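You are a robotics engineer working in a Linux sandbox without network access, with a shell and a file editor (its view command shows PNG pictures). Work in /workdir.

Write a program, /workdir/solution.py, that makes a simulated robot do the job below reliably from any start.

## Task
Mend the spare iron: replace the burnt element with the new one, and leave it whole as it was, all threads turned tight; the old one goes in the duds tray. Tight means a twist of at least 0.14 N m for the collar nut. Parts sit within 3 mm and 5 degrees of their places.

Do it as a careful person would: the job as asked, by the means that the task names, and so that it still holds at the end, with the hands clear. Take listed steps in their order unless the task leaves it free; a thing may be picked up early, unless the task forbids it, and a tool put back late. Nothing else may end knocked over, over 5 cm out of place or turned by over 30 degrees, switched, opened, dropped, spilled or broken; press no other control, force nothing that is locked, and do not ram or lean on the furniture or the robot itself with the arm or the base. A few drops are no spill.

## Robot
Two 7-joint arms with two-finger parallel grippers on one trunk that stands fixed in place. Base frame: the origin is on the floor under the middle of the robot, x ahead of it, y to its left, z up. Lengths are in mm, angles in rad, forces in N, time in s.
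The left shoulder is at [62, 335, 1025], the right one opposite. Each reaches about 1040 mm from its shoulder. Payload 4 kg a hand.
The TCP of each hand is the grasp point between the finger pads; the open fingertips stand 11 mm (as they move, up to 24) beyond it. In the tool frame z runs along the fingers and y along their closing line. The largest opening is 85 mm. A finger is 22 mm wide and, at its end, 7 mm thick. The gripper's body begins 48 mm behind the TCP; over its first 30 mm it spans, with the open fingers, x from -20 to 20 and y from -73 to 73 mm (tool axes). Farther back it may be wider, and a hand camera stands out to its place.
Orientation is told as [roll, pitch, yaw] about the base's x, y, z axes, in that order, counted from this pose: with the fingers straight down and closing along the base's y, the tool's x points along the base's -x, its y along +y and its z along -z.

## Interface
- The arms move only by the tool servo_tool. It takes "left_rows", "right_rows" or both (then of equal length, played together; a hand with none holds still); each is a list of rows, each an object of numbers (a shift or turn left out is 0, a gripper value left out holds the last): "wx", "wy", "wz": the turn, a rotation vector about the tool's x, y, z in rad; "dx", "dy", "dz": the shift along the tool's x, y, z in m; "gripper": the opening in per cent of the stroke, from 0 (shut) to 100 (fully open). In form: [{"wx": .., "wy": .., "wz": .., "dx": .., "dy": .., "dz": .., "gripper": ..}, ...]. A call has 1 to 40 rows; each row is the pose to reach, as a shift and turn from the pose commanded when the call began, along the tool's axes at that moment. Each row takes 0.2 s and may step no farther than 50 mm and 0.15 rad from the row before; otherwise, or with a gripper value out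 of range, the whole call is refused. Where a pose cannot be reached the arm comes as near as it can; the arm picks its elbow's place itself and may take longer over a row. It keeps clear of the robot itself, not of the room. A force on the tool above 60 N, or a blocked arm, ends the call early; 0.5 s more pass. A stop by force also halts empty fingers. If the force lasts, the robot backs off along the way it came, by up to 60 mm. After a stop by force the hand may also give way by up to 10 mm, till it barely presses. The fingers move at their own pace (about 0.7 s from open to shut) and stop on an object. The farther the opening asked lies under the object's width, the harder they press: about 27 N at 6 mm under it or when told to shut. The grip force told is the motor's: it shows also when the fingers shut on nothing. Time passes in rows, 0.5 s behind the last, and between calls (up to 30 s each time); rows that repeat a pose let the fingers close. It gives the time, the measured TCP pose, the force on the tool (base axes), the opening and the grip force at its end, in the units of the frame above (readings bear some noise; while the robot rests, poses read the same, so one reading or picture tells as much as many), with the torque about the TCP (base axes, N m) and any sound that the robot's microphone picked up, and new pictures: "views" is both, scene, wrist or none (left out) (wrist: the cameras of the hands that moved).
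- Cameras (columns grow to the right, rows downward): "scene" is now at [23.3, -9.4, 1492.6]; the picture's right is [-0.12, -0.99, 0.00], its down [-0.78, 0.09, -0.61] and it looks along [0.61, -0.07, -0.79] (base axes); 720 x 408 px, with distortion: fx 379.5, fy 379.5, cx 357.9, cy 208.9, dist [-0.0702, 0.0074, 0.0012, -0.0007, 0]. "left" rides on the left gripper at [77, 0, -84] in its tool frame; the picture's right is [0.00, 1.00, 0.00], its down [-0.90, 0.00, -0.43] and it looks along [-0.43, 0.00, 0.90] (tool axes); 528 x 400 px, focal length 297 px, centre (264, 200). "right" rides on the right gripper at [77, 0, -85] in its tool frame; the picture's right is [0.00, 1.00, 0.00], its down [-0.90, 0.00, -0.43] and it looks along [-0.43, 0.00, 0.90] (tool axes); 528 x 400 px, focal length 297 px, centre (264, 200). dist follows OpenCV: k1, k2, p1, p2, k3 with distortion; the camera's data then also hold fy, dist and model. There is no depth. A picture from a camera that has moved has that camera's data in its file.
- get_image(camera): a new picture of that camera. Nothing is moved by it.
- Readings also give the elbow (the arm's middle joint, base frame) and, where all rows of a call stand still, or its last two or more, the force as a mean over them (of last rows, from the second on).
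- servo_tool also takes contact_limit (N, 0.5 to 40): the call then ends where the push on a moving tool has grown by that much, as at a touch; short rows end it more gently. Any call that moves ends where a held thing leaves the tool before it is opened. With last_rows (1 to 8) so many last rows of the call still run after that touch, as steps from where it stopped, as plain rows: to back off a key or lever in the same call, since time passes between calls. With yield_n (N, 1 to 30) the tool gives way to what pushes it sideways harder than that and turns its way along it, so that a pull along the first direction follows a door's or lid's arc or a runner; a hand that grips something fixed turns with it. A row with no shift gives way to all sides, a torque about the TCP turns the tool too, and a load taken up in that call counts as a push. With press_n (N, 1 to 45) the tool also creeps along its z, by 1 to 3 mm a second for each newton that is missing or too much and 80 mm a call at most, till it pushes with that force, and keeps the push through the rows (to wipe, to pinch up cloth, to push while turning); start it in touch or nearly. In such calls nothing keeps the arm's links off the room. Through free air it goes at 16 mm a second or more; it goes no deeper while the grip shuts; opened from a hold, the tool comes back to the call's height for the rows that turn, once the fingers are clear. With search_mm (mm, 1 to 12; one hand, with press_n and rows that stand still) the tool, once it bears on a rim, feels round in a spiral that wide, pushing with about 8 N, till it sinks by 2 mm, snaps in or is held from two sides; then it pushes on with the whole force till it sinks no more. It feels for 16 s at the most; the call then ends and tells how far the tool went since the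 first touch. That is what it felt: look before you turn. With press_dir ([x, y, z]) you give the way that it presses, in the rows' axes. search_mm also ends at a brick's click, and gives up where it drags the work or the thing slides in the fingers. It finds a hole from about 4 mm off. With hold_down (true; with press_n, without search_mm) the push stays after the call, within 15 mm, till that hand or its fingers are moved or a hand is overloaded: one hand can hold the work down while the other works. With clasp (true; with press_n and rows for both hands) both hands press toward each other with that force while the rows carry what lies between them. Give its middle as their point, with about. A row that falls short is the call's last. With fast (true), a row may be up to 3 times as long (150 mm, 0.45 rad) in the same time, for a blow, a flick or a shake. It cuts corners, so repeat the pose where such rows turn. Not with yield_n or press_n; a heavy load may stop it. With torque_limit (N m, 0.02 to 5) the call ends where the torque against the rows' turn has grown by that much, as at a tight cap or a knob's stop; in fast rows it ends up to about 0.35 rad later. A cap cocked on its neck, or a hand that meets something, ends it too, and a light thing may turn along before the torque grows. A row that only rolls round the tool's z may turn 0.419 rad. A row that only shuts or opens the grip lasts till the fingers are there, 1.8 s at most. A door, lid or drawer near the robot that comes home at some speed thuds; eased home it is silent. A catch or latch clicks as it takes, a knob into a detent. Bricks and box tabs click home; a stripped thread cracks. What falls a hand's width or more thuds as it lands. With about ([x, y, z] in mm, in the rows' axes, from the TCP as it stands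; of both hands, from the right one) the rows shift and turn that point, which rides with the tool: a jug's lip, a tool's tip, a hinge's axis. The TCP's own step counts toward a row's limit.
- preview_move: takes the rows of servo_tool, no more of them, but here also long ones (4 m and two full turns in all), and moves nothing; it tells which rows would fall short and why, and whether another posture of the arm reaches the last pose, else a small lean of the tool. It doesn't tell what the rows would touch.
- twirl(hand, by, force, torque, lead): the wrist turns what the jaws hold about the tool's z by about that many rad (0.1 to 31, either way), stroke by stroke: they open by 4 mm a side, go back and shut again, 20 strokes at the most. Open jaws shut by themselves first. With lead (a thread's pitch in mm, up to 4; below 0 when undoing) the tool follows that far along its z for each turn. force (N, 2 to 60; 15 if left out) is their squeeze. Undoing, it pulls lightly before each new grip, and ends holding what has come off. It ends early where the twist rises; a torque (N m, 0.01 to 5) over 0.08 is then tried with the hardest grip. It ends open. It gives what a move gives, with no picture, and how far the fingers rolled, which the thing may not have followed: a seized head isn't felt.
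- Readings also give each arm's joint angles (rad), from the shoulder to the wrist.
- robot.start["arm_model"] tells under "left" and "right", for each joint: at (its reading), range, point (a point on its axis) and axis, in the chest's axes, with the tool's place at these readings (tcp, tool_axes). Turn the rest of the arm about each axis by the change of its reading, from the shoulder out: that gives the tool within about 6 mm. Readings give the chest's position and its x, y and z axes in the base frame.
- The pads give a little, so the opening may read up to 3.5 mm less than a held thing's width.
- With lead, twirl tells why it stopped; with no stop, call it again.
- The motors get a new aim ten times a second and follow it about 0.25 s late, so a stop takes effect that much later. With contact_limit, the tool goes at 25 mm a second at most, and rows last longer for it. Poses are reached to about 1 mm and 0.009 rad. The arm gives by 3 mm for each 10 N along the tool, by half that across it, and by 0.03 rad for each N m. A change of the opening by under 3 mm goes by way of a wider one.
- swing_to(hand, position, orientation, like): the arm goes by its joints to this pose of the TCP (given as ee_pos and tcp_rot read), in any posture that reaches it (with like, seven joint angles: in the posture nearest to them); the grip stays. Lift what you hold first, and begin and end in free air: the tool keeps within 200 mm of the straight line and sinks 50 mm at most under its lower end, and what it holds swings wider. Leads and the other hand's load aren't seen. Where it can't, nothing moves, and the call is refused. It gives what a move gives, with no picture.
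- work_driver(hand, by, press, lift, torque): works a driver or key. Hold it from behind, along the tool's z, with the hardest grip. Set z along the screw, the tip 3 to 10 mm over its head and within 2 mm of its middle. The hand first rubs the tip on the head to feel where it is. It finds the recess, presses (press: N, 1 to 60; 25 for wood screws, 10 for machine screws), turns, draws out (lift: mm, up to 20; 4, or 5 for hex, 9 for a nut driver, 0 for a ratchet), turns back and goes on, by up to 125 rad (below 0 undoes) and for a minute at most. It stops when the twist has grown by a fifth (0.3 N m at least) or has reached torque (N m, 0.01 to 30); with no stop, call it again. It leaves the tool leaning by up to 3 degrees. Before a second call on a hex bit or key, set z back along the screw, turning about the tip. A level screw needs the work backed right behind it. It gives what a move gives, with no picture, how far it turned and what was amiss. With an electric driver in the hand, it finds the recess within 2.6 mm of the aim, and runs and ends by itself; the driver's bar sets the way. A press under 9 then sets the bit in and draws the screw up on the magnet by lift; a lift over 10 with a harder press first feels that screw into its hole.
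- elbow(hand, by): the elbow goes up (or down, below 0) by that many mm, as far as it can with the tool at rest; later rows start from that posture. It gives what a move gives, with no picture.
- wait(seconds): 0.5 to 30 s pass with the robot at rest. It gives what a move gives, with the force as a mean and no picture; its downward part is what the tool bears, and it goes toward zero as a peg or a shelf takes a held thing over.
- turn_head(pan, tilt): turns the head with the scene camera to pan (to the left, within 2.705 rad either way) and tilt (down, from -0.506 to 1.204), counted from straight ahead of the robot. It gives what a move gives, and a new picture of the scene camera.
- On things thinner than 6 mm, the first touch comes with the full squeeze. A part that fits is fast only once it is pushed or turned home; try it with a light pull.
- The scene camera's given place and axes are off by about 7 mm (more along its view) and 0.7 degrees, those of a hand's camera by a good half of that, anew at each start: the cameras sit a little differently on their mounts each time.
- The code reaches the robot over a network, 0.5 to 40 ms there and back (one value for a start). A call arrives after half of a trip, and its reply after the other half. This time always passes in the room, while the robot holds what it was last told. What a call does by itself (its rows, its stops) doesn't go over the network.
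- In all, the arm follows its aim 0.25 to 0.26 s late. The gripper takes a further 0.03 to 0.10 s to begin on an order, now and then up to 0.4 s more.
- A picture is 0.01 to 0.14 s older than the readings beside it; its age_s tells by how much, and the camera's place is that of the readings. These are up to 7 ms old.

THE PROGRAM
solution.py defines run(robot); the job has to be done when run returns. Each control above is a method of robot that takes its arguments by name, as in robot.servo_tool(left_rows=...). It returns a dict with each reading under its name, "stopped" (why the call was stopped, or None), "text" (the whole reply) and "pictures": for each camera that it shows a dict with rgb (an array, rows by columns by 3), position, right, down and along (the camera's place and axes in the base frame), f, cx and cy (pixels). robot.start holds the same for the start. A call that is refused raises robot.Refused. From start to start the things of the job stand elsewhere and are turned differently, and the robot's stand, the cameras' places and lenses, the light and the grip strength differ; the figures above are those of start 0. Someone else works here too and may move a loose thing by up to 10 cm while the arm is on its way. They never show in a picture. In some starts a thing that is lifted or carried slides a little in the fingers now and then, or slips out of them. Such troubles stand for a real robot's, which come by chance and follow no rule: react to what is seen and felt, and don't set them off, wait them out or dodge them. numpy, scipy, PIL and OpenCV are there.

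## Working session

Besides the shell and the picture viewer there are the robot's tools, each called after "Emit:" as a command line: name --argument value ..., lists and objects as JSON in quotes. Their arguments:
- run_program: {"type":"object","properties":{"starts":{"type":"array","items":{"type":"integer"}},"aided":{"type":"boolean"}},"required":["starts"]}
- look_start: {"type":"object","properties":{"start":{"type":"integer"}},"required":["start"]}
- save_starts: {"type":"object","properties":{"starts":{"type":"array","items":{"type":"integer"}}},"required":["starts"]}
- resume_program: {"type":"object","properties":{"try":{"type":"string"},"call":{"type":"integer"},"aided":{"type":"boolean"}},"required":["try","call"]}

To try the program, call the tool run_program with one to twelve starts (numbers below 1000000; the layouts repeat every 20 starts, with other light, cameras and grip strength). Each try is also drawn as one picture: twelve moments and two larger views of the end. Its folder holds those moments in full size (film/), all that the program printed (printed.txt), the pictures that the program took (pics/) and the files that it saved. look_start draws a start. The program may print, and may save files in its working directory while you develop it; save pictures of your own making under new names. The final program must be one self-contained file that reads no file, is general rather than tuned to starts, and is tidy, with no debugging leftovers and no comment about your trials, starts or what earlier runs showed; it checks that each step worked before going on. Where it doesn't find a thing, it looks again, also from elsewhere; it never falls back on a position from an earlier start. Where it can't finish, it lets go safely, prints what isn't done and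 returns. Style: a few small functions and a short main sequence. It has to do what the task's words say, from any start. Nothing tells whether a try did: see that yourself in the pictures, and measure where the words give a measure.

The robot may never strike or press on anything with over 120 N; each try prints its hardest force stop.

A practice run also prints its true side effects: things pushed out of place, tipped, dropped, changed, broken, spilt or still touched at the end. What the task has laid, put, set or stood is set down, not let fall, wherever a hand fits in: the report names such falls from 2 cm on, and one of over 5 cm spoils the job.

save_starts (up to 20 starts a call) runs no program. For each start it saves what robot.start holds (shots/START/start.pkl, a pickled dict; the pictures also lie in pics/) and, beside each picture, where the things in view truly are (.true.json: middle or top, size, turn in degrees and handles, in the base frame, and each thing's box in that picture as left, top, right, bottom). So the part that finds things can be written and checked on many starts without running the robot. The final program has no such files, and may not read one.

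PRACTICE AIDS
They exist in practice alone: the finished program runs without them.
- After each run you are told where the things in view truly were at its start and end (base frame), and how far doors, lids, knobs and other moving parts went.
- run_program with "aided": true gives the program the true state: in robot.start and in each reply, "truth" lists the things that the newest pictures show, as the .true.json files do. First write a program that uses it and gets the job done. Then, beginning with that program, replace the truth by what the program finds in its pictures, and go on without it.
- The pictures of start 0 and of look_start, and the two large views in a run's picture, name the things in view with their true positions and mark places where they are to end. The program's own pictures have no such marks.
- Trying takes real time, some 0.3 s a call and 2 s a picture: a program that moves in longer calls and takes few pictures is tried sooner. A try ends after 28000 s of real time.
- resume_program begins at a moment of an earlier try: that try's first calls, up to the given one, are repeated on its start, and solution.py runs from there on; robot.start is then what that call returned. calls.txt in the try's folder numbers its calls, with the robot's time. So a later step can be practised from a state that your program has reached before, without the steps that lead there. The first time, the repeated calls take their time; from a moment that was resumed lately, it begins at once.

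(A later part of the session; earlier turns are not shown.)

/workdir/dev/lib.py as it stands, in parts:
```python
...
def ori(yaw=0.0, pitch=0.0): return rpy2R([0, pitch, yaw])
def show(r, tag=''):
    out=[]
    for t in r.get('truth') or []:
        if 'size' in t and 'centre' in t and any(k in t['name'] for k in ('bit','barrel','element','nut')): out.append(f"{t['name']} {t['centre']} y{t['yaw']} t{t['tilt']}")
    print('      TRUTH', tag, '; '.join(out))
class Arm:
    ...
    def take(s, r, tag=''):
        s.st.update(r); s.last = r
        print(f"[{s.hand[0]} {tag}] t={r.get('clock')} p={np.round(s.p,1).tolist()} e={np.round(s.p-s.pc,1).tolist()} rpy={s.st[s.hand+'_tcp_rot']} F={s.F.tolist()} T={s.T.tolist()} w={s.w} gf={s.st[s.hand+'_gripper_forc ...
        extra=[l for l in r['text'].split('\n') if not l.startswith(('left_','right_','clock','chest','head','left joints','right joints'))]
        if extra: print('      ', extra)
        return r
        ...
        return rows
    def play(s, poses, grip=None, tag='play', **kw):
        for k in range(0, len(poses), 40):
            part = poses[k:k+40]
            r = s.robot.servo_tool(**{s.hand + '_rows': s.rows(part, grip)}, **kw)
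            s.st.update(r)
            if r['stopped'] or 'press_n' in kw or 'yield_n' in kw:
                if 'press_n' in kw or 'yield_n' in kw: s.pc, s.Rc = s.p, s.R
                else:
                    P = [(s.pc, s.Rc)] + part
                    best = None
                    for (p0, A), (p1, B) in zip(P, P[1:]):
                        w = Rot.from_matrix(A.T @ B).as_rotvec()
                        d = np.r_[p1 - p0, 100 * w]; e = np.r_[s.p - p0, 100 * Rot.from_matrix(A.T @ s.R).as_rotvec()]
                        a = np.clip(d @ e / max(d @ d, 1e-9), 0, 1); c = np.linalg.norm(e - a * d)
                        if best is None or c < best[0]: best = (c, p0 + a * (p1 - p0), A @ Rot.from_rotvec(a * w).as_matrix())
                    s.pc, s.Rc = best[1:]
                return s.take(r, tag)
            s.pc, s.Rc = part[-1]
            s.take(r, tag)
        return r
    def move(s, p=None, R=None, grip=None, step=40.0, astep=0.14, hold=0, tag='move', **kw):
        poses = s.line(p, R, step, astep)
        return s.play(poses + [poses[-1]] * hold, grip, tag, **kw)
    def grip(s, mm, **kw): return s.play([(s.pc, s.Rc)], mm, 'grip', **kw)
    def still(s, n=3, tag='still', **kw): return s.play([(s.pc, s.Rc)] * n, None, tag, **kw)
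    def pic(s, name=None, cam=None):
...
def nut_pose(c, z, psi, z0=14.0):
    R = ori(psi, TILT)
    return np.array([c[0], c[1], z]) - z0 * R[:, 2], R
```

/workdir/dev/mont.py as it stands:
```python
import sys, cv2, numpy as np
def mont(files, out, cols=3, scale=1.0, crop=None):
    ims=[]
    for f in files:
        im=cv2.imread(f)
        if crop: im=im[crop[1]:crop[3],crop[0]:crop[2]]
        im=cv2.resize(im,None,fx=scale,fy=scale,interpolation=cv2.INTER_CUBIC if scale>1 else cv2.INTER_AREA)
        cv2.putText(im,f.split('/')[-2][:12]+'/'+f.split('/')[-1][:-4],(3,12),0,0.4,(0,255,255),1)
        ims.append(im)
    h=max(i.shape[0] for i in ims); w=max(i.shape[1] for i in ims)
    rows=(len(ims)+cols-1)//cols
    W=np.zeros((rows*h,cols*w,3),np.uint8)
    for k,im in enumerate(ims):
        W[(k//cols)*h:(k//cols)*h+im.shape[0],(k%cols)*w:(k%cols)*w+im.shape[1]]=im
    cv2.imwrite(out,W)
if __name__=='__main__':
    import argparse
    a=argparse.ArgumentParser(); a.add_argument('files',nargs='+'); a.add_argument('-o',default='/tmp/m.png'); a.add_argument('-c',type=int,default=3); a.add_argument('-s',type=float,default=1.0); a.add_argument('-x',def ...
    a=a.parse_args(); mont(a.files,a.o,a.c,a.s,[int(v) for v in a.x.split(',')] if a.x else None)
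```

```bash
cd /workdir; D=$(ls -d runs/* | tail -1); cat $D/printed.txt | cut -c1-260; python3 dev/mont.py $D/c?.png $D/d?.png $D/s3.png -c 3
```

```text
[r move] t=3.3 p=[348.9, -348.7, 1149.2] e=[-1.1, 1.3, -0.8] rpy=[0.001, -0.001, 0.0] F=[0.9, -0.3, -0.2] T=[-0.02, 0.01, 0.0] w=85.3 gf=0.1
[l move] t=5.6 p=[503.8, 1.1, 1062.6] e=[0.5, -0.0, 0.5] rpy=[0.003, 0.52, 1.08] F=[0.3, -0.4, -0.1] T=[0.02, 0.02, 0.0] w=55.4 gf=0.1
[0.236, 0.625, -0.244, 1.079, -0.379, 1.492, 1.663]
      TRUTH c0 hollow copper bit [500.0, -5.0, 964.0] y-90.0 t0; steel barrel [500.0, -5.0, 945.0] y-90.0 t0; new element [414.0, 156.0, 819.0] y-94.0 t0; collar nut [500.0, -5.0, 913.0] y-90.0 t0
[l move] t=6.8 p=[504.3, 2.0, 973.3] e=[1.0, 0.9, 1.2] rpy=[0.0, 0.522, 1.077] F=[0.3, 0.2, 0.7] T=[-0.01, 0.02, 0.02] w=55.4 gf=0.0
      TRUTH c1 hollow copper bit [500.0, -5.0, 964.0] y-90.0 t0; steel barrel [500.0, -5.0, 945.0] y-90.0 t0; new element [414.0, 156.0, 819.0] y-94.0 t0; collar nut [500.0, -5.0, 913.0] y-90.0 t0
[l move] t=9.3 p=[502.7, 1.0, 924.7] e=[-0.6, -0.1, -0.4] rpy=[0.0, 0.52, 1.077] F=[0.2, 0.0, -0.3] T=[0.02, 0.0, -0.01] w=55.4 gf=0.0
      TRUTH c2 hollow copper bit [500.0, -5.0, 964.0] y-90.0 t0; steel barrel [500.0, -5.0, 945.0] y-90.0 t0; new element [414.0, 156.0, 819.0] y-94.0 t0; collar nut [500.0, -5.0, 913.0] y-90.0 t0
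[l grip] t=10.9 p=[503.2, 0.8, 925.6] e=[-0.1, -0.3, 0.5] rpy=[-0.002, 0.52, 1.077] F=[-0.2, -0.4, 2.6] T=[-0.07, 0.0, 0.0] w=31.8 gf=30.9
[l still] t=12.0 p=[503.2, 0.8, 925.6] e=[-0.1, -0.3, 0.5] rpy=[-0.002, 0.52, 1.077] F=[0.5, -0.4, 3.1] T=[-0.04, 0.02, 0.0] w=31.8 gf=31.0
      TRUTH c3 hollow copper bit [500.0, -5.0, 964.0] y-90.0 t0; steel barrel [500.0, -5.0, 945.0] y-90.0 t0; new element [414.0, 156.0, 819.0] y-94.0 t0; collar nut [500.0, -5.0, 913.0] y-90.0 t0
      TRUTH s3 hollow copper bit [500.0, -5.0, 964.0] y-90.0 t0; steel barrel [500.0, -5.0, 945.0] y-90.0 t0; new element [414.0, 156.0, 819.0] y-94.0 t0; collar nut [500.0, -5.0, 913.0] y-90.0 t0
[l play] t=13.2 p=[502.9, 0.9, 925.6] e=[0.0, -0.4, 0.5] rpy=[-0.002, 0.52, 1.131] F=[-0.4, -0.7, 2.7] T=[0.0, 0.02, -0.22] w=31.8 gf=31.1
[l play] t=14.3 p=[502.3, 1.0, 925.9] e=[-0.2, -0.5, 0.8] rpy=[-0.004, 0.52, 1.192] F=[0.7, -2.5, 3.0] T=[0.0, 0.03, -0.17] w=31.8 gf=30.5
[l play] t=15.5 p=[501.9, 1.2, 926.0] e=[-0.2, -0.4, 0.9] rpy=[-0.007, 0.522, 1.248] F=[0.8, -2.9, 2.7] T=[-0.02, -0.02, -0.17] w=31.8 gf=30.6
[l play] t=16.6 p=[501.4, 1.4, 926.0] e=[-0.3, -0.3, 0.9] rpy=[-0.007, 0.522, 1.314] F=[-1.3, -0.5, 3.5] T=[-0.03, 0.01, -0.17] w=31.8 gf=30.8
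[l play] t=17.7 p=[501.0, 1.6, 926.0] e=[-0.3, -0.2, 0.9] rpy=[-0.007, 0.525, 1.374] F=[0.0, -2.0, 1.3] T=[-0.07, -0.24, -0.09] w=31.8 gf=30.5
[l play] t=18.9 p=[501.0, 1.6, 926.0] e=[0.1, -0.3, 0.9] rpy=[-0.007, 0.525, 1.438] F=[0.7, -2.8, 2.1] T=[-0.04, -0.25, -0.08] w=31.8 gf=30.6
[l play] t=20.0 p=[500.6, 1.6, 926.0] e=[0.1, -0.3, 0.9] rpy=[-0.007, 0.524, 1.499] F=[-0.4, -1.2, 4.0] T=[-0.04, -0.02, -0.09] w=31.8 gf=31.1
[l play] t=21.3 p=[496.9, 0.6, 926.2] e=[0.2, -0.5, 1.1] rpy=[-0.003, 0.522, 2.062] F=[-1.0, -1.2, 1.8] T=[0.07, -0.31, 0.03] w=31.8 gf=31.1
[l play] t=22.7 p=[494.2, -1.8, 926.4] e=[0.2, -0.3, 1.3] rpy=[-0.005, 0.52, 2.618] F=[-1.6, -1.0, 3.1] T=[0.02, 0.02, 0.0] w=31.8 gf=30.7
[l play] t=24.1 p=[493.5, -5.5, 926.2] e=[0.5, -0.2, 1.1] rpy=[-0.003, 0.52, -3.105] F=[-0.9, -1.5, 2.5] T=[0.08, -0.01, 0.01] w=31.8 gf=30.5
[l play] t=25.4 p=[494.4, -8.9, 926.4] e=[0.1, 0.0, 1.3] rpy=[-0.005, 0.52, -2.548] F=[1.7, -1.3, 2.0] T=[0.01, -0.01, 0.0] w=31.8 gf=30.4
[l play] t=26.1 p=[495.0, -9.5, 926.4] e=[0.1, 0.2, 1.3] rpy=[-0.005, 0.52, -2.407] F=[2.3, -1.5, 1.4] T=[0.0, 0.02, -0.03] w=31.8 gf=30.4
[l still] t=27.3 p=[495.0, -9.5, 926.4] e=[0.1, 0.2, 1.3] rpy=[-0.005, 0.522, -2.407] F=[3.0, -1.2, 1.4] T=[0.0, 0.09, -0.06] w=31.8 gf=30.4
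[1.555, 1.079, 1.412, 1.395, -0.611, 1.232, -1.042]
[l grip] t=28.4 p=[494.2, -9.0, 925.3] e=[-0.7, 0.7, 0.2] rpy=[-0.005, 0.522, -2.405] F=[0.3, 0.5, -0.2] T=[0.01, 0.03, 0.02] w=44.1 gf=0.1
      TRUTH d0 hollow copper bit [500.0, -5.0, 964.0] y-90.0 t0; steel barrel [500.0, -5.0, 945.0] y-90.0 t0; new element [414.0, 156.0, 819.0] y-94.0 t0; collar nut [500.0, -5.0, 913.0] y70.0 t0
[l play] t=33.0 p=[503.5, 2.2, 925.4] e=[0.2, 1.1, 0.3] rpy=[0.0, 0.524, 1.077] F=[-0.1, 0.5, 0.4] T=[0.03, 0.0, 0.01] w=44.1 gf=0.1
[l grip] t=33.9 p=[503.3, 1.4, 925.1] e=[0.0, 0.3, -0.0] rpy=[0.004, 0.523, 1.088] F=[-0.6, 0.5, -0.2] T=[0.0, 0.0, 0.03] w=31.7 gf=24.3
[l still] t=35.0 p=[503.3, 1.4, 925.1] e=[0.0, 0.3, -0.0] rpy=[0.004, 0.523, 1.088] F=[-0.7, 0.3, -0.2] T=[0.05, 0.03, 0.02] w=31.7 gf=24.6
[l play] t=39.7 p=[494.8, -9.8, 925.7] e=[-0.1, -0.1, 0.6] rpy=[0.003, 0.52, -2.4] F=[-0.3, -0.9, -0.1] T=[-0.22, -0.07, -0.04] w=31.7 gf=23.9
[l still] t=40.8 p=[494.8, -9.8, 925.7] e=[-0.1, -0.1, 0.6] rpy=[0.003, 0.52, -2.4] F=[-0.5, 0.4, -1.8] T=[-0.21, -0.11, 0.0] w=31.7 gf=24.4
[1.553, 1.049, 1.363, 1.403, -0.565, 1.201, -1.079]
[l grip] t=41.8 p=[494.8, -9.8, 925.7] e=[-0.1, -0.1, 0.6] rpy=[0.003, 0.52, -2.4] F=[-0.5, -0.5, -0.4] T=[-0.01, 0.02, -0.02] w=44.9 gf=0.1
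      TRUTH d1 hollow copper bit [500.0, -5.0, 964.0] y-90.0 t0; steel barrel [500.0, -5.0, 945.0] y-90.0 t0; new element [414.0, 156.0, 819.0] y-94.0 t0; collar nut [500.0, -5.0, 914.0] y-129.0 t0
[l play] t=46.4 p=[503.5, 0.6, 925.8] e=[0.2, -0.5, 0.7] rpy=[-0.002, 0.524, 1.082] F=[-0.5, -0.1, 0.0] T=[-0.03, 0.0, 0.0] w=44.9 gf=0.2
[l grip] t=47.8 p=[503.5, 1.3, 925.9] e=[0.2, 0.2, 0.8] rpy=[0.0, 0.524, 1.08] F=[-0.3, -0.3, 0.2] T=[0.0, -0.02, -0.03] w=31.0 gf=24.9
[l still] t=48.9 p=[503.5, 1.3, 925.9] e=[0.2, 0.2, 0.8] rpy=[-0.002, 0.523, 1.082] F=[-1.0, 0.5, 0.4] T=[-0.1, -0.02, 0.04] w=31.0 gf=24.6
[l play] t=53.5 p=[494.6, -10.1, 926.5] e=[-0.3, -0.4, 1.4] rpy=[-0.005, 0.522, -2.407] F=[-3.1, 0.4, 1.9] T=[0.03, 0.07, 0.06] w=31.0 gf=24.6
[l still] t=54.6 p=[494.7, -10.1, 926.5] e=[-0.2, -0.4, 1.4] rpy=[-0.005, 0.522, -2.407] F=[-2.6, -0.5, 1.4] T=[0.05, 0.05, 0.06] w=31.0 gf=24.4
[1.545, 1.035, 1.337, 1.395, -0.538, 1.197, -1.094]
[l grip] t=55.5 p=[495.1, -9.8, 925.5] e=[0.2, -0.1, 0.4] rpy=[-0.005, 0.522, -2.407] F=[-0.1, 0.3, 0.5] T=[0.0, -0.02, 0.01] w=44.4 gf=0.1
      TRUTH d2 hollow copper bit [500.0, -5.0, 964.0] y-90.0 t0; steel barrel [500.0, -5.0, 945.0] y-90.0 t0; new element [414.0, 156.0, 819.0] y-94.0 t0; collar nut [500.0, -5.0, 915.0] y30.0 t0
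[l play] t=60.1 p=[503.1, 1.5, 924.8] e=[-0.2, 0.4, -0.3] rpy=[-0.002, 0.52, 1.077] F=[0.4, -0.7, -0.1] T=[-0.03, 0.02, 0.02] w=44.4 gf=0.0
[l grip] t=61.7 p=[503.6, 1.7, 925.0] e=[0.3, 0.6, -0.1] rpy=[0.0, 0.52, 1.077] F=[-1.1, 2.8, 0.4] T=[-0.04, 0.0, -0.04] w=31.9 gf=30.4
[l still] t=62.8 p=[503.6, 1.7, 925.0] e=[0.3, 0.6, -0.1] rpy=[0.0, 0.52, 1.077] F=[0.2, 2.3, -0.1] T=[0.02, 0.02, -0.01] w=31.9 gf=30.9
[l play] t=67.4 p=[494.4, -10.0, 925.7] e=[-0.5, -0.3, 0.6] rpy=[0.004, 0.52, -2.4] F=[-1.6, -1.8, 0.0] T=[0.01, 0.02, 0.02] w=31.9 gf=30.7
[l still] t=68.5 p=[494.4, -10.0, 925.7] e=[-0.5, -0.3, 0.6] rpy=[0.004, 0.52, -2.4] F=[-1.7, -1.6, 0.3] T=[0.03, 0.06, -0.01] w=31.9 gf=30.8
[1.541, 1.018, 1.307, 1.401, -0.511, 1.18, -1.121]
[l grip] t=69.4 p=[495.3, -8.9, 926.0] e=[0.4, 0.8, 0.9] rpy=[0.004, 0.52, -2.398] F=[0.3, -0.1, 0.6] T=[-0.02, 0.04, -0.03] w=43.9 gf=0.1
      TRUTH d3 hollow copper bit [500.0, -5.0, 964.0] y-90.0 t0; steel barrel [500.0, -5.0, 945.0] y-90.0 t0; new element [414.0, 156.0, 819.0] y-94.0 t0; collar nut [500.0, -5.0, 915.0] y-169.0 t0
[l play] t=74.0 p=[503.6, 1.6, 924.7] e=[0.3, 0.5, -0.4] rpy=[-0.001, 0.52, 1.079] F=[-0.1, -0.5, -0.1] T=[0.02, -0.01, 0.0] w=43.9 gf=0.0
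```

View /tmp/m.png

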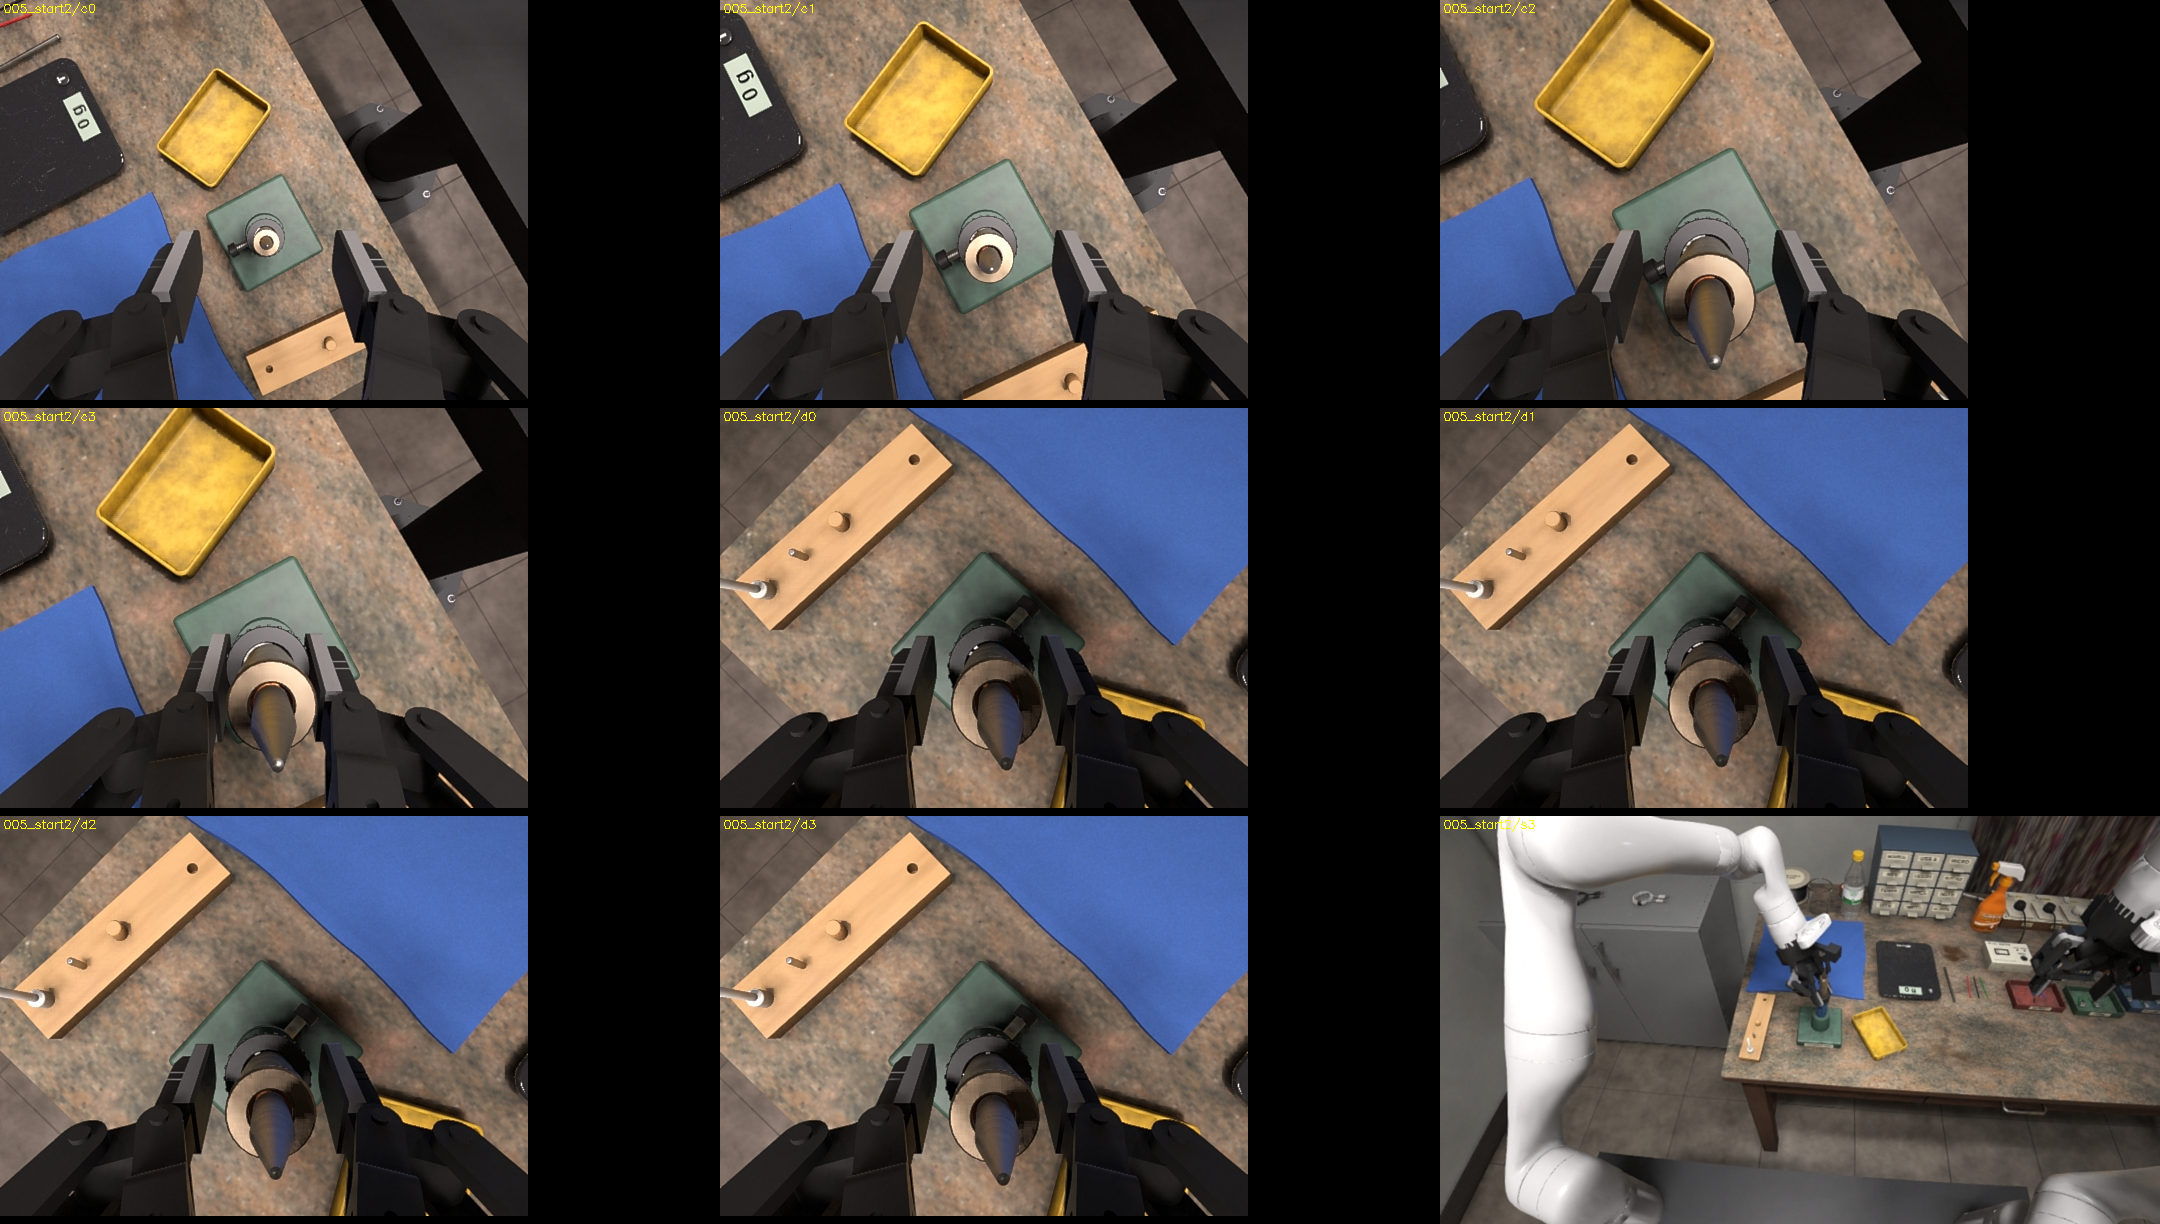

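```bash
cd /workdir; tail -4 runs/005_start2/calls.txt | cut -c1-200; python3 - <<'EOF'
s=open('dev/lib.py').read()
s=s.replace("""out.append(f"{t['name']} {t['centre']} y{t['yaw']} t{t['tilt']}")""","""out.append(f"{t['name'].split()[0] if 'elem' in t['name'] else t['name'].split()[-1]} {[int(v) for v in t['centre']]} y{int(t['yaw'])} t{t['tilt']}")""")
s=s.replace("""        print(f"[{s.hand[0]} {tag}] t""","""        if tag or r['stopped']: print(f"[{s.hand[0]} {tag}] t""")
s=s.replace("""rpy={s.st[s.hand+'_tcp_rot']} ""","""yaw={s.st[s.hand+'_tcp_rot'][2]} """)
s=s.replace("tag='play'","tag=''").replace("tag='move'","tag=''").replace("mm, 'grip', **kw","mm, '', **kw")
s=s.replace("if extra: print('      ', extra)","if extra: print('      ', ' | '.join(extra)[:330])")
open('dev/lib.py','w').write(s)
EOF
cat > dev/e5.py <<'EOF'
def run(robot):
    st = dict(robot.start)
    L = Arm(robot, 'left', st)
    c = np.array([500., -5])
    psi0 = np.arctan2(335 - c[1], 62 - c[0])
    a, b = psi0 - 1.4, psi0 + 1.4
    z = 915.5
    ps = np.linspace(a, b, 21)
    for k in range(10):
        L.play([nut_pose(c, z, a)]); L.grip(26)
        L.play([nut_pose(c, z + 0.67 * i / 20, p) for i, p in enumerate(ps)][1:])
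        z += 0.67
        L.still(tag='end%d' % k)
        L.move(*nut_pose(c, z + 5, b), step=1, contact_limit=6, tag='pull')
        free = not L.last['stopped']
        L.pic()
        if free:
            L.still(tag='free'); break
        L.move(*nut_pose(c, z, b))
        L.grip(44)
        L.play([nut_pose(c, z, p) for p in ps[::-1][1:]])
EOF
cat dev/lib.py dev/e5.py > solution.py
```

```text
45 68.5 s servo_tool
46 69.4 s servo_tool
47 69.5 s get_image
48 74.0 s servo_tool
```

Emit:
resume_program --try "005_start2" --call 48 --aided true

```text
start 2: the program ran to its end; ended at 115 s after 25 calls; force stops 0; side effects: si nut is still touched; picture: runs/006_start2/film.png
truly, at the start (base frame, mm): hollow copper bit middle [500.0, -5.0, 964.0], turned -90.0 degrees; steel barrel middle [500.0, -5.0, 945.0], turned -90.0 degrees; new element middle [414.0, 156.0, 819.0], turned -94.0 degrees; collar nut middle [500.0, -5.0, 913.0], turned -90.0 degrees; duds top [493.0, -152.0, 784.0], turned -64.0 degrees; iron parts block middle [494.0, 150.0, 797.0], turned -94.0 degrees; duds tray middle [493.0, -152.0, 792.0], turned -64.0 degrees; spare iron stand middle [500.0, -5.0, 847.0], turned -90.0 degrees
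truly, at the end (base frame, mm): hollow copper bit middle [500.0, -5.0, 964.0], turned -90.0 degrees; steel barrel middle [500.0, -5.0, 945.0], turned -90.0 degrees; new element middle [414.0, 156.0, 819.0], turned -94.0 degrees; collar nut middle [500.0, -5.0, 921.0], turned -48.0 degrees; duds top [493.0, -152.0, 784.0], turned -64.0 degrees; spare iron stand middle [500.0, -5.0, 847.0], turned -90.0 degrees; duds tray middle [493.0, -152.0, 792.0], turned -64.0 degrees; iron parts block middle [494.0, 150.0, 797.0], turned -94.0 degrees; bench rag middle [773.0, 34.0, 783.0], its own corners [[607.0, 203.0, 784.0], [605.0, -120.0, 783.0], [928.0, -129.0, 784.0], [931.0, 195.0, 783.0]], 100% lying open; parts scale tare button middle [636.0, -300.0, 799.0], slid to -0.0 (shut 0.0, open 2.0); parts scale middle [722.0, -245.0, 789.0], turned -90.0 degrees; flux brush middle [684.0, -364.0, 784.0], turned 3.0 degrees
truly, parts that move: parts scale tare button slides from 0 (shut) to 2 (open) mm: -0 at the start, -0 to -0 on the way, -0 at the end
[l end0] t=81.6 p=[494.6, -10.0, 928.3] e=[-0.3, -0.3, -0.0] yaw=-2.398 F=[0.9, -0.9, -5.1] T=[-0.1, -0.05, 0.0] w=31.8 gf=24.2
[l pull] t=83.1 p=[494.7, -10.0, 928.3] e=[-0.2, -0.3, -0.0] yaw=-2.398 F=[-2.5, 0.3, -0.1] T=[-0.07, -0.05, -0.01] w=31.8 gf=24.4
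       stopped in row 5 (left hand): the force on the tool changed by as much as was asked; the commanded pose now lies on the row's line, as far along as the tool got
      TRUTH None bit [500, -5, 964] y-90 t0; barrel [500, -5, 945] y-90 t0; new [414, 156, 819] y-94 t0; nut [500, -5, 916] y-7 t0
[l end1] t=96.7 p=[494.9, -9.9, 929.1] e=[0.0, -0.2, 0.1] yaw=-2.405 F=[0.4, 0.9, 1.2] T=[0.02, 0.05, 0.02] w=31.7 gf=25.2
[l pull] t=98.1 p=[494.9, -10.0, 929.1] e=[0.0, -0.3, 0.0] yaw=-2.405 F=[0.6, 0.3, -0.8] T=[0.09, 0.12, 0.02] w=31.7 gf=25.1
       stopped in row 4 (left hand): the force on the tool changed by as much as was asked; the commanded pose now lies on the row's line, as far along as the tool got
      TRUTH None bit [500, -5, 964] y-90 t0; barrel [500, -5, 945] y-90 t0; new [414, 156, 819] y-94 t0; nut [500, -5, 917] y152 t0
[l end2] t=112.6 p=[494.9, -10.3, 931.1] e=[0.0, -0.6, 1.4] yaw=-2.398 F=[-0.8, 1.5, 3.5] T=[0.06, 0.05, 0.02] w=32.2 gf=30.8
[l pull] t=114.1 p=[495.1, -10.0, 934.8] e=[0.2, -0.3, 0.1] yaw=-2.399 F=[0.2, 0.3, -0.5] T=[0.0, 0.04, 0.05] w=32.2 gf=30.3
      TRUTH None bit [500, -5, 964] y-90 t0; barrel [500, -5, 945] y-90 t0; new [414, 156, 819] y-94 t0; nut [500, -5, 921] y-48 t0
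[l free] t=115.3 p=[495.1, -10.1, 934.7] e=[0.2, -0.4, 0.0] yaw=-2.399 F=[0.7, 0.2, -0.3] T=[0.0, 0.03, -0.01] w=32.2 gf=30.6
```

```bash
cd /workdir; tail -2 runs/006_start2/calls.txt; cat > dev/e6.py <<'EOF'
def run(robot):
    st = dict(robot.start)
    L = Arm(robot, 'left', st)
    c = np.array([500., -5])
    psi0 = np.arctan2(335 - c[1], 62 - c[0])
    a, b = psi0 - 1.4, psi0 + 1.4
    L.move(*nut_pose(c, 915, b), step=1, contact_limit=3, tag='down'); L.pic()
    L.grip(50)
    L.move(*nut_pose(c, 1030, b))
    R = ori(psi0)
    L.move([500, -5, 1040], R, grip=35); L.pic('f0')
    L.move([500, -5, 960]); L.grip(0); L.still(tag='gripped'); L.pic('f1')
    L.move([500, -5, 975], step=3, contact_limit=15, tag='lift'); L.pic()
    L.move([500, -5, 1075], step=15, tag='lift'); L.still(tag='hang'); L.pic('f2')
    peg = np.array([494, 150.])
    L.move([*peg, 1075]); L.move([*peg, 890]); L.pic('f3')
    L.move([*peg, 835], step=2, contact_limit=4, tag='peg'); L.still(tag='on peg'); L.pic('f4')
    L.grip(35); L.move(L.pc + [0, 0, 60]); L.pic('f5')
    L.move([*peg, 1050]); L.move([500, -5, 1040], grip=85); L.pic('f6')
    R2 = ori(-1.0 + np.pi, 1.0)
    L.move(np.array([500, -5, 980]) - R2[:, 2] * 70, R2); L.pic('f7')
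EOF
cat dev/lib.py dev/e6.py > solution.py
```

```text
72 114.2 s get_image
73 115.3 s servo_tool
```

Emit:
resume_program --try "006_start2" --call 73 --aided true

```text
start 2: the program ran to its end; ended at 151 s after 29 calls; force stops 0; side effects: none; picture: runs/007_start2/film.png
truly, at the start (base frame, mm): hollow copper bit middle [500.0, -5.0, 964.0], turned -90.0 degrees; steel barrel middle [500.0, -5.0, 945.0], turned -90.0 degrees; new element middle [414.0, 156.0, 819.0], turned -94.0 degrees; collar nut middle [500.0, -5.0, 913.0], turned -90.0 degrees; duds top [493.0, -152.0, 784.0], turned -64.0 degrees; iron parts block middle [494.0, 150.0, 797.0], turned -94.0 degrees; duds tray middle [493.0, -152.0, 792.0], turned -64.0 degrees; spare iron stand middle [500.0, -5.0, 847.0], turned -90.0 degrees
truly, at the end (base frame, mm): hollow copper bit middle [500.0, -5.0, 964.0], turned -90.0 degrees; steel barrel middle [495.0, 149.0, 827.0], turned -90.0 degrees; new element middle [415.0, 156.0, 819.0], turned -94.0 degrees; collar nut middle [494.0, 149.0, 805.0], turned -48.0 degrees; burnt element middle [500.0, -5.0, 937.0], turned -90.0 degrees; duds top [493.0, -152.0, 784.0], turned -64.0 degrees; spare iron stand middle [500.0, -5.0, 847.0], turned -90.0 degrees; iron parts block middle [494.0, 149.0, 797.0], turned -94.0 degrees; duds tray middle [493.0, -152.0, 792.0], turned -64.0 degrees; bench rag middle [773.0, 34.0, 783.0], its own corners [[607.0, 203.0, 784.0], [605.0, -120.0, 783.0], [928.0, -129.0, 784.0], [931.0, 195.0, 783.0]], 100% lying open; parts scale tare button middle [636.0, -300.0, 799.0], slid to -0.0 (shut 0.0, open 2.0); parts scale middle [722.0, -245.0, 789.0], turned -90.0 degrees
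truly, parts that move: parts scale tare button slides from 0 (shut) to 2 (open) mm: -0 at the start, -0 to -0 on the way, -0 at the end
    stopped in row 7 (left hand): the force on the tool changed by as much as was asked; the commanded pose now lies on the row's line, as far along as the tool got
      TRUTH None bit [500, -5, 964] y-90 t0; barrel [500, -5, 945] y-90 t0; new [414, 156, 819] y-94 t0; nut [500, -5, 917] y-48 t0
      TRUTH f0 bit [500, -5, 964] y-90 t0; barrel [500, -5, 945] y-90 t0; new [414, 156, 819] y-94 t0; nut [500, -5, 917] y-48 t0
[l gripped] t=125.8 p=[498.7, -5.0, 959.3] e=[-1.3, 0.0, -0.7] yaw=2.478 F=[0.5, 1.1, 0.0] T=[0.0, -0.03, 0.03] w=17.6 gf=32.0
      TRUTH f1 bit [500, -5, 964] y-90 t0; barrel [500, -6, 945] y-90 t0; new [414, 156, 819] y-94 t0; nut [500, -5, 917] y-48 t0
[l lift] t=127.4 p=[499.3, -5.1, 974.7] e=[-0.7, -0.1, -0.3] yaw=2.478 F=[-0.6, 0.6, -0.6] T=[0.04, -0.01, 0.01] w=17.6 gf=31.7
      TRUTH None bit [500, -5, 964] y-90 t0; barrel [500, -6, 960] y-90 t0; new [414, 156, 819] y-94 t0; nut [500, -5, 928] y-48 t0
[l lift] t=129.4 p=[499.8, -4.4, 1074.3] e=[-0.2, 0.6, -0.7] yaw=2.478 F=[-0.2, -1.0, -0.9] T=[0.02, 0.04, 0.0] w=17.6 gf=31.6
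[l hang] t=130.5 p=[499.7, -4.4, 1074.0] e=[-0.3, 0.6, -1.0] yaw=2.478 F=[-0.5, 0.4, 0.1] T=[0.01, -0.04, -0.03] w=17.6 gf=32.4
      TRUTH f2 bit [500, -5, 964] y-90 t0; barrel [500, -5, 1060] y-90 t0; new [414, 156, 819] y-94 t0; nut [501, -5, 1027] y-48 t0; burnt [500, -5, 937] y-90 t0
      TRUTH f3 bit [500, -5, 964] y-90 t0; barrel [495, 150, 878] y-90 t0; new [414, 156, 819] y-94 t0; nut [494, 151, 845] y-48 t0
[l peg] t=140.9 p=[494.2, 149.6, 841.5] e=[0.2, -0.4, 0.0] yaw=2.478 F=[0.1, 0.2, 0.2] T=[-0.02, 0.02, 0.04] w=17.6 gf=31.6
       stopped in row 27 (left hand): the force on the tool changed by as much as was asked; the commanded pose now lies on the row's line, as far along as the tool got
[l on peg] t=142.0 p=[494.3, 149.5, 841.5] e=[0.3, -0.5, 0.0] yaw=2.478 F=[0.0, 0.8, 0.5] T=[0.02, 0.02, 0.02] w=17.6 gf=31.6
      TRUTH f4 bit [500, -5, 964] y-90 t0; barrel [495, 149, 827] y-90 t0; new [415, 156, 819] y-94 t0; nut [494, 149, 805] y-48 t0
      TRUTH f5 bit [500, -5, 964] y-90 t0; barrel [495, 149, 827] y-90 t0; new [415, 156, 819] y-94 t0; nut [494, 149, 805] y-48 t0
      TRUTH f6 bit [500, -5, 964] y-90 t0; barrel [495, 149, 827] y-90 t0; new [415, 156, 819] y-94 t0; nut [494, 149, 805] y-48 t0; burnt [500, -5, 937] y-90 t0
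      TRUTH f7 bit [500, -5, 964] y-90 t0; barrel [495, 149, 827] y-90 t0; new [415, 156, 819] y-94 t0; nut [494, 149, 805] y-48 t0; burnt [500, -5, 937] y-90 t0
```

```bash
cd /workdir; D=$(ls -d runs/* | tail -1); python3 dev/mont.py $D/f?.png -c 4 -x 100,0,428,400 -s 1.3
```

```text
(no output)
```

View /tmp/m.png

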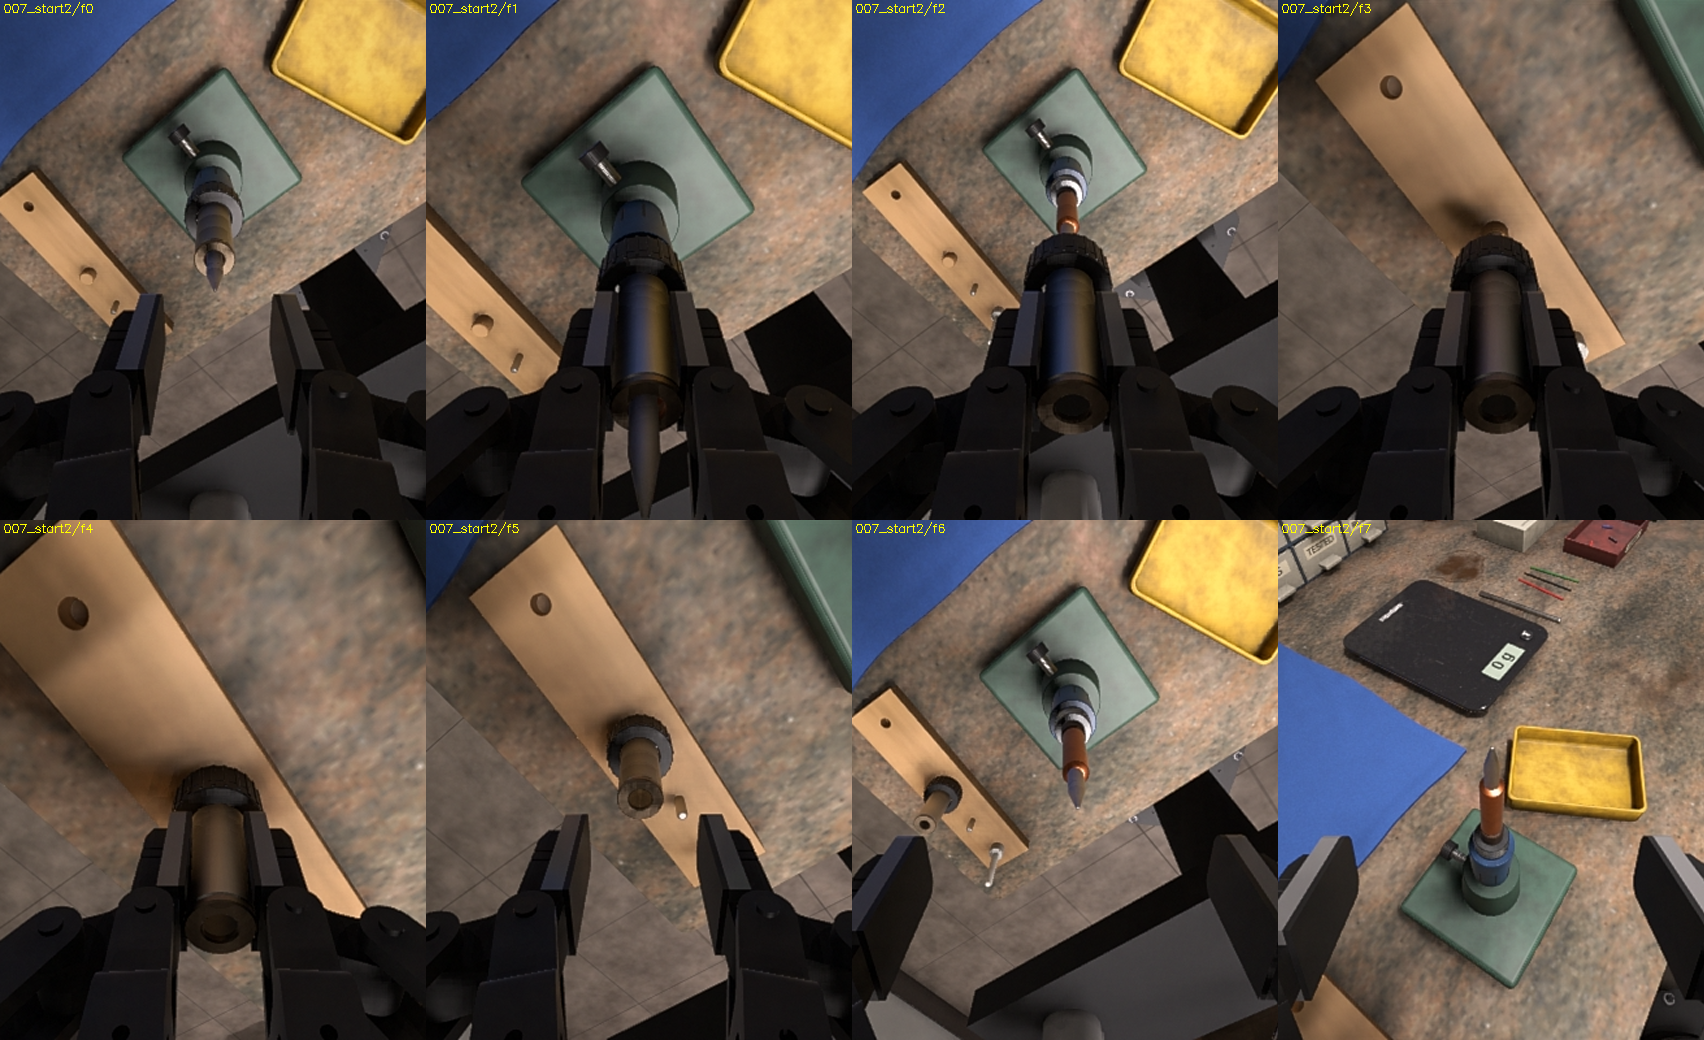

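```bash
cd /workdir; tail -1 runs/007_start2/calls.txt; cat > dev/e7.py <<'EOF'
def run(robot):
    st = dict(robot.start)
    L = Arm(robot, 'left', st)
    c = np.array([500., -5])
    blk = np.array([494.3, 149.5]); ax = np.array([np.cos(np.radians(-4)), np.sin(np.radians(-4))])
    R = ori(np.pi - np.radians(4))
    L.move(L.pc + [0, 0, 40])
    L.move([*c, 1040], R, grip=30)
    L.move([*c, 962]); L.grip(0); L.still(tag='gripped'); L.pic('g0')
    L.move([*c, 975], step=3, contact_limit=15, tag='lift')
    L.move([*c, 1040], step=15, tag='lift'); L.pic('g1')
    peg = blk - 40 * ax
    L.move([*peg, 1040]); L.move([*peg, 865]); L.pic('g2')
    L.move([*peg, 825], step=2, contact_limit=4, tag='peg'); L.pic()
    L.grip(30); L.move([*peg, 1020]); L.move([*c, 1020]); L.pic('g3')
    L.move([*c, 955]); L.grip(0); L.still(tag='gripped'); L.pic('g4')
    for k in range(8):
        L.move(L.pc + [0, 0, 2], step=1, hold=2, tag='pull')
    L.pic('g5')
    L.move([*c, 1010], step=15); L.pic('g6')
    L.move([*(c + [-35, 0]), 985]); L.pic('g7')
    L.move([*(c + [-77, 0]), 920]); L.pic('g8')
EOF
cat dev/lib.py dev/e7.py > solution.py
```

```text
102 151.3 s get_image
```

Emit:
resume_program --try "007_start2" --call 102 --aided true

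```text
start 2: the program ran to its end; ended at 192 s after 37 calls; force stops 0; side effects: si element old is still touched; picture: runs/008_start2/film.png
truly, at the start (base frame, mm): hollow copper bit middle [500.0, -5.0, 964.0], turned -90.0 degrees; steel barrel middle [500.0, -5.0, 945.0], turned -90.0 degrees; new element middle [414.0, 156.0, 819.0], turned -94.0 degrees; collar nut middle [500.0, -5.0, 913.0], turned -90.0 degrees; duds top [493.0, -152.0, 784.0], turned -64.0 degrees; iron parts block middle [494.0, 150.0, 797.0], turned -94.0 degrees; duds tray middle [493.0, -152.0, 792.0], turned -64.0 degrees; spare iron stand middle [500.0, -5.0, 847.0], turned -90.0 degrees
truly, at the end (base frame, mm): hollow copper bit middle [454.0, 153.0, 833.0], turned -94.0 degrees; steel barrel middle [495.0, 149.0, 827.0], turned -90.0 degrees; new element middle [415.0, 156.0, 819.0], turned -94.0 degrees; collar nut middle [494.0, 149.0, 805.0], turned -48.0 degrees; burnt element middle [422.0, -4.0, 900.0], turned -89.0 degrees; duds top [493.0, -152.0, 784.0], turned -64.0 degrees; spare iron stand middle [500.0, -5.0, 847.0], turned -90.0 degrees; duds tray middle [493.0, -152.0, 792.0], turned -64.0 degrees; iron parts block middle [494.0, 149.0, 797.0], turned -94.0 degrees; bench rag middle [773.0, 34.0, 783.0], its own corners [[607.0, 203.0, 784.0], [605.0, -120.0, 783.0], [928.0, -129.0, 784.0], [931.0, 195.0, 783.0]], 100% lying open; parts scale tare button middle [636.0, -300.0, 799.0], slid to -0.0 (shut 0.0, open 2.0); parts scale middle [722.0, -245.0, 789.0], turned -90.0 degrees
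truly, parts that move: parts scale tare button slides from 0 (shut) to 2 (open) mm: -0 at the start, -0 to -0 on the way, -0 at the end
074 F=[0.5, -0.5, 0.8] T=[-0.03, -0.02, 0.04] w=12.1 gf=31.6
       stopped in row 11 (left hand): the force on the tool changed by as much as was asked; the commanded pose now lies on the row's line, as far along as the tool got
      TRUTH None bit [455, 151, 851] y-90 t0; barrel [495, 149, 827] y-90 t0; new [415, 156, 819] y-94 t0; nut [494, 149, 805] y-48 t0
      TRUTH g3 bit [454, 153, 833] y-94 t0; barrel [495, 149, 827] y-90 t0; new [415, 156, 819] y-94 t0; nut [494, 149, 805] y-48 t0; burnt [500, -5, 937] y-89 t0
       heard: snap
[l gripped] t=177.6 p=[500.9, -5.0, 956.1] e=[0.9, 0.0, 1.1] yaw=3.072 F=[-0.5, -3.4, 0.4] T=[-0.01, 0.04, 0.02] w=6.4 gf=30.8
      TRUTH g4 bit [454, 153, 833] y-94 t0; barrel [495, 149, 827] y-90 t0; new [415, 156, 819] y-94 t0; nut [494, 149, 805] y-48 t0; burnt [500, -5, 937] y-90 t0
[l pull] t=179.0 p=[501.0, -5.0, 956.2] e=[1.0, 0.0, -0.8] yaw=3.072 F=[-1.1, -3.1, -2.7] T=[0.01, -0.01, 0.0] w=6.4 gf=30.4
[l pull] t=180.3 p=[501.0, -5.0, 956.2] e=[1.0, 0.0, -2.8] yaw=3.072 F=[0.4, -3.0, -6.4] T=[-0.03, -0.01, -0.01] w=6.4 gf=30.6
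[l pull] t=181.8 p=[501.3, -4.7, 961.9] e=[1.3, 0.3, 0.9] yaw=3.073 F=[0.0, -0.3, 0.3] T=[0.01, -0.01, -0.03] w=6.4 gf=30.4
       heard: pop
[l pull] t=183.1 p=[501.3, -4.6, 963.9] e=[1.3, 0.4, 0.9] yaw=3.074 F=[0.6, 0.3, 0.1] T=[-0.05, 0.03, 0.0] w=6.4 gf=30.1
[l pull] t=184.4 p=[501.0, -4.6, 966.2] e=[1.0, 0.4, 1.2] yaw=3.074 F=[-0.4, -0.2, -0.5] T=[0.02, 0.01, 0.01] w=6.4 gf=31.0
[l pull] t=185.8 p=[501.0, -4.7, 968.0] e=[1.0, 0.3, 1.0] yaw=3.074 F=[-0.7, 0.5, -0.3] T=[-0.02, -0.03, 0.03] w=6.4 gf=30.9
[l pull] t=187.1 p=[501.3, -4.8, 969.9] e=[1.3, 0.2, 0.9] yaw=3.074 F=[-0.3, -1.2, -0.1] T=[0.01, 0.02, 0.01] w=6.4 gf=31.0
[l pull] t=188.4 p=[501.0, -4.8, 970.9] e=[1.0, 0.2, -0.1] yaw=3.074 F=[-0.1, 0.2, 0.0] T=[0.02, -0.01, 0.0] w=6.4 gf=30.8
      TRUTH g5 bit [454, 153, 833] y-94 t0; barrel [495, 149, 827] y-90 t0; new [415, 156, 819] y-94 t0; nut [494, 149, 805] y-48 t0; burnt [500, -5, 952] y-89 t0
      TRUTH g6 bit [454, 153, 833] y-94 t0; barrel [495, 149, 827] y-90 t0; new [415, 156, 819] y-94 t0; nut [494, 149, 805] y-48 t0; burnt [498, -4, 990] y-89 t0
      TRUTH g7 bit [454, 153, 833] y-94 t0; barrel [495, 149, 827] y-90 t0; new [415, 156, 819] y-94 t0; nut [494, 149, 805] y-48 t0; burnt [463, -4, 966] y-89 t0
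      TRUTH g8 bit [454, 153, 833] y-94 t0; barrel [495, 149, 827] y-90 t0; new [415, 156, 819] y-94 t0; nut [494, 149, 805] y-48 t0; burnt [422, -4, 900] y-89 t0
```

```bash
cd /workdir; D=$(ls -d runs/* | tail -1); head -8 $D/printed.txt; python3 dev/mont.py $D/g?.png -c 5 -x 184,130,344,400 -s 2
```

```text
[l gripped] t=158.8 p=[500.2, -5.3, 959.4] e=[0.2, -0.3, -2.6] yaw=3.073 F=[-1.0, 0.4, -0.1] T=[0.0, 0.02, 0.0] w=12.1 gf=32.3
      TRUTH g0 bit [500, -5, 964] y-90 t0; barrel [495, 149, 827] y-90 t0; new [415, 156, 819] y-94 t0; nut [494, 149, 805] y-48 t0; burnt [500, -5, 937] y-90 t0
[l lift] t=160.4 p=[500.4, -5.4, 972.8] e=[0.4, -0.4, -2.2] yaw=3.074 F=[0.5, 0.1, -1.1] T=[-0.01, 0.02, 0.0] w=12.1 gf=32.3
       heard: pop
[l lift] t=161.9 p=[499.1, -4.8, 1039.0] e=[-0.9, 0.2, -1.0] yaw=3.072 F=[-0.1, -0.7, -1.0] T=[0.0, 0.03, 0.01] w=12.1 gf=31.5
      TRUTH g1 bit [499, -5, 1043] y-90 t0; barrel [495, 149, 827] y-90 t0; new [415, 156, 819] y-94 t0; nut [494, 149, 805] y-48 t0; burnt [500, -5, 937] y-89 t0
      TRUTH g2 bit [456, 151, 868] y-90 t0; barrel [495, 149, 827] y-90 t0; new [415, 156, 819] y-94 t0; nut [494, 149, 805] y-48 t0
[l peg] t=168.7 p=[455.6, 151.1, 847.2] e=[1.2, -1.2, 0.0] yaw=3.074 F=[0.5, -0.5, 0.8] T=[-0.03, -0.02, 0.04] w=12.1 gf=31.6
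```

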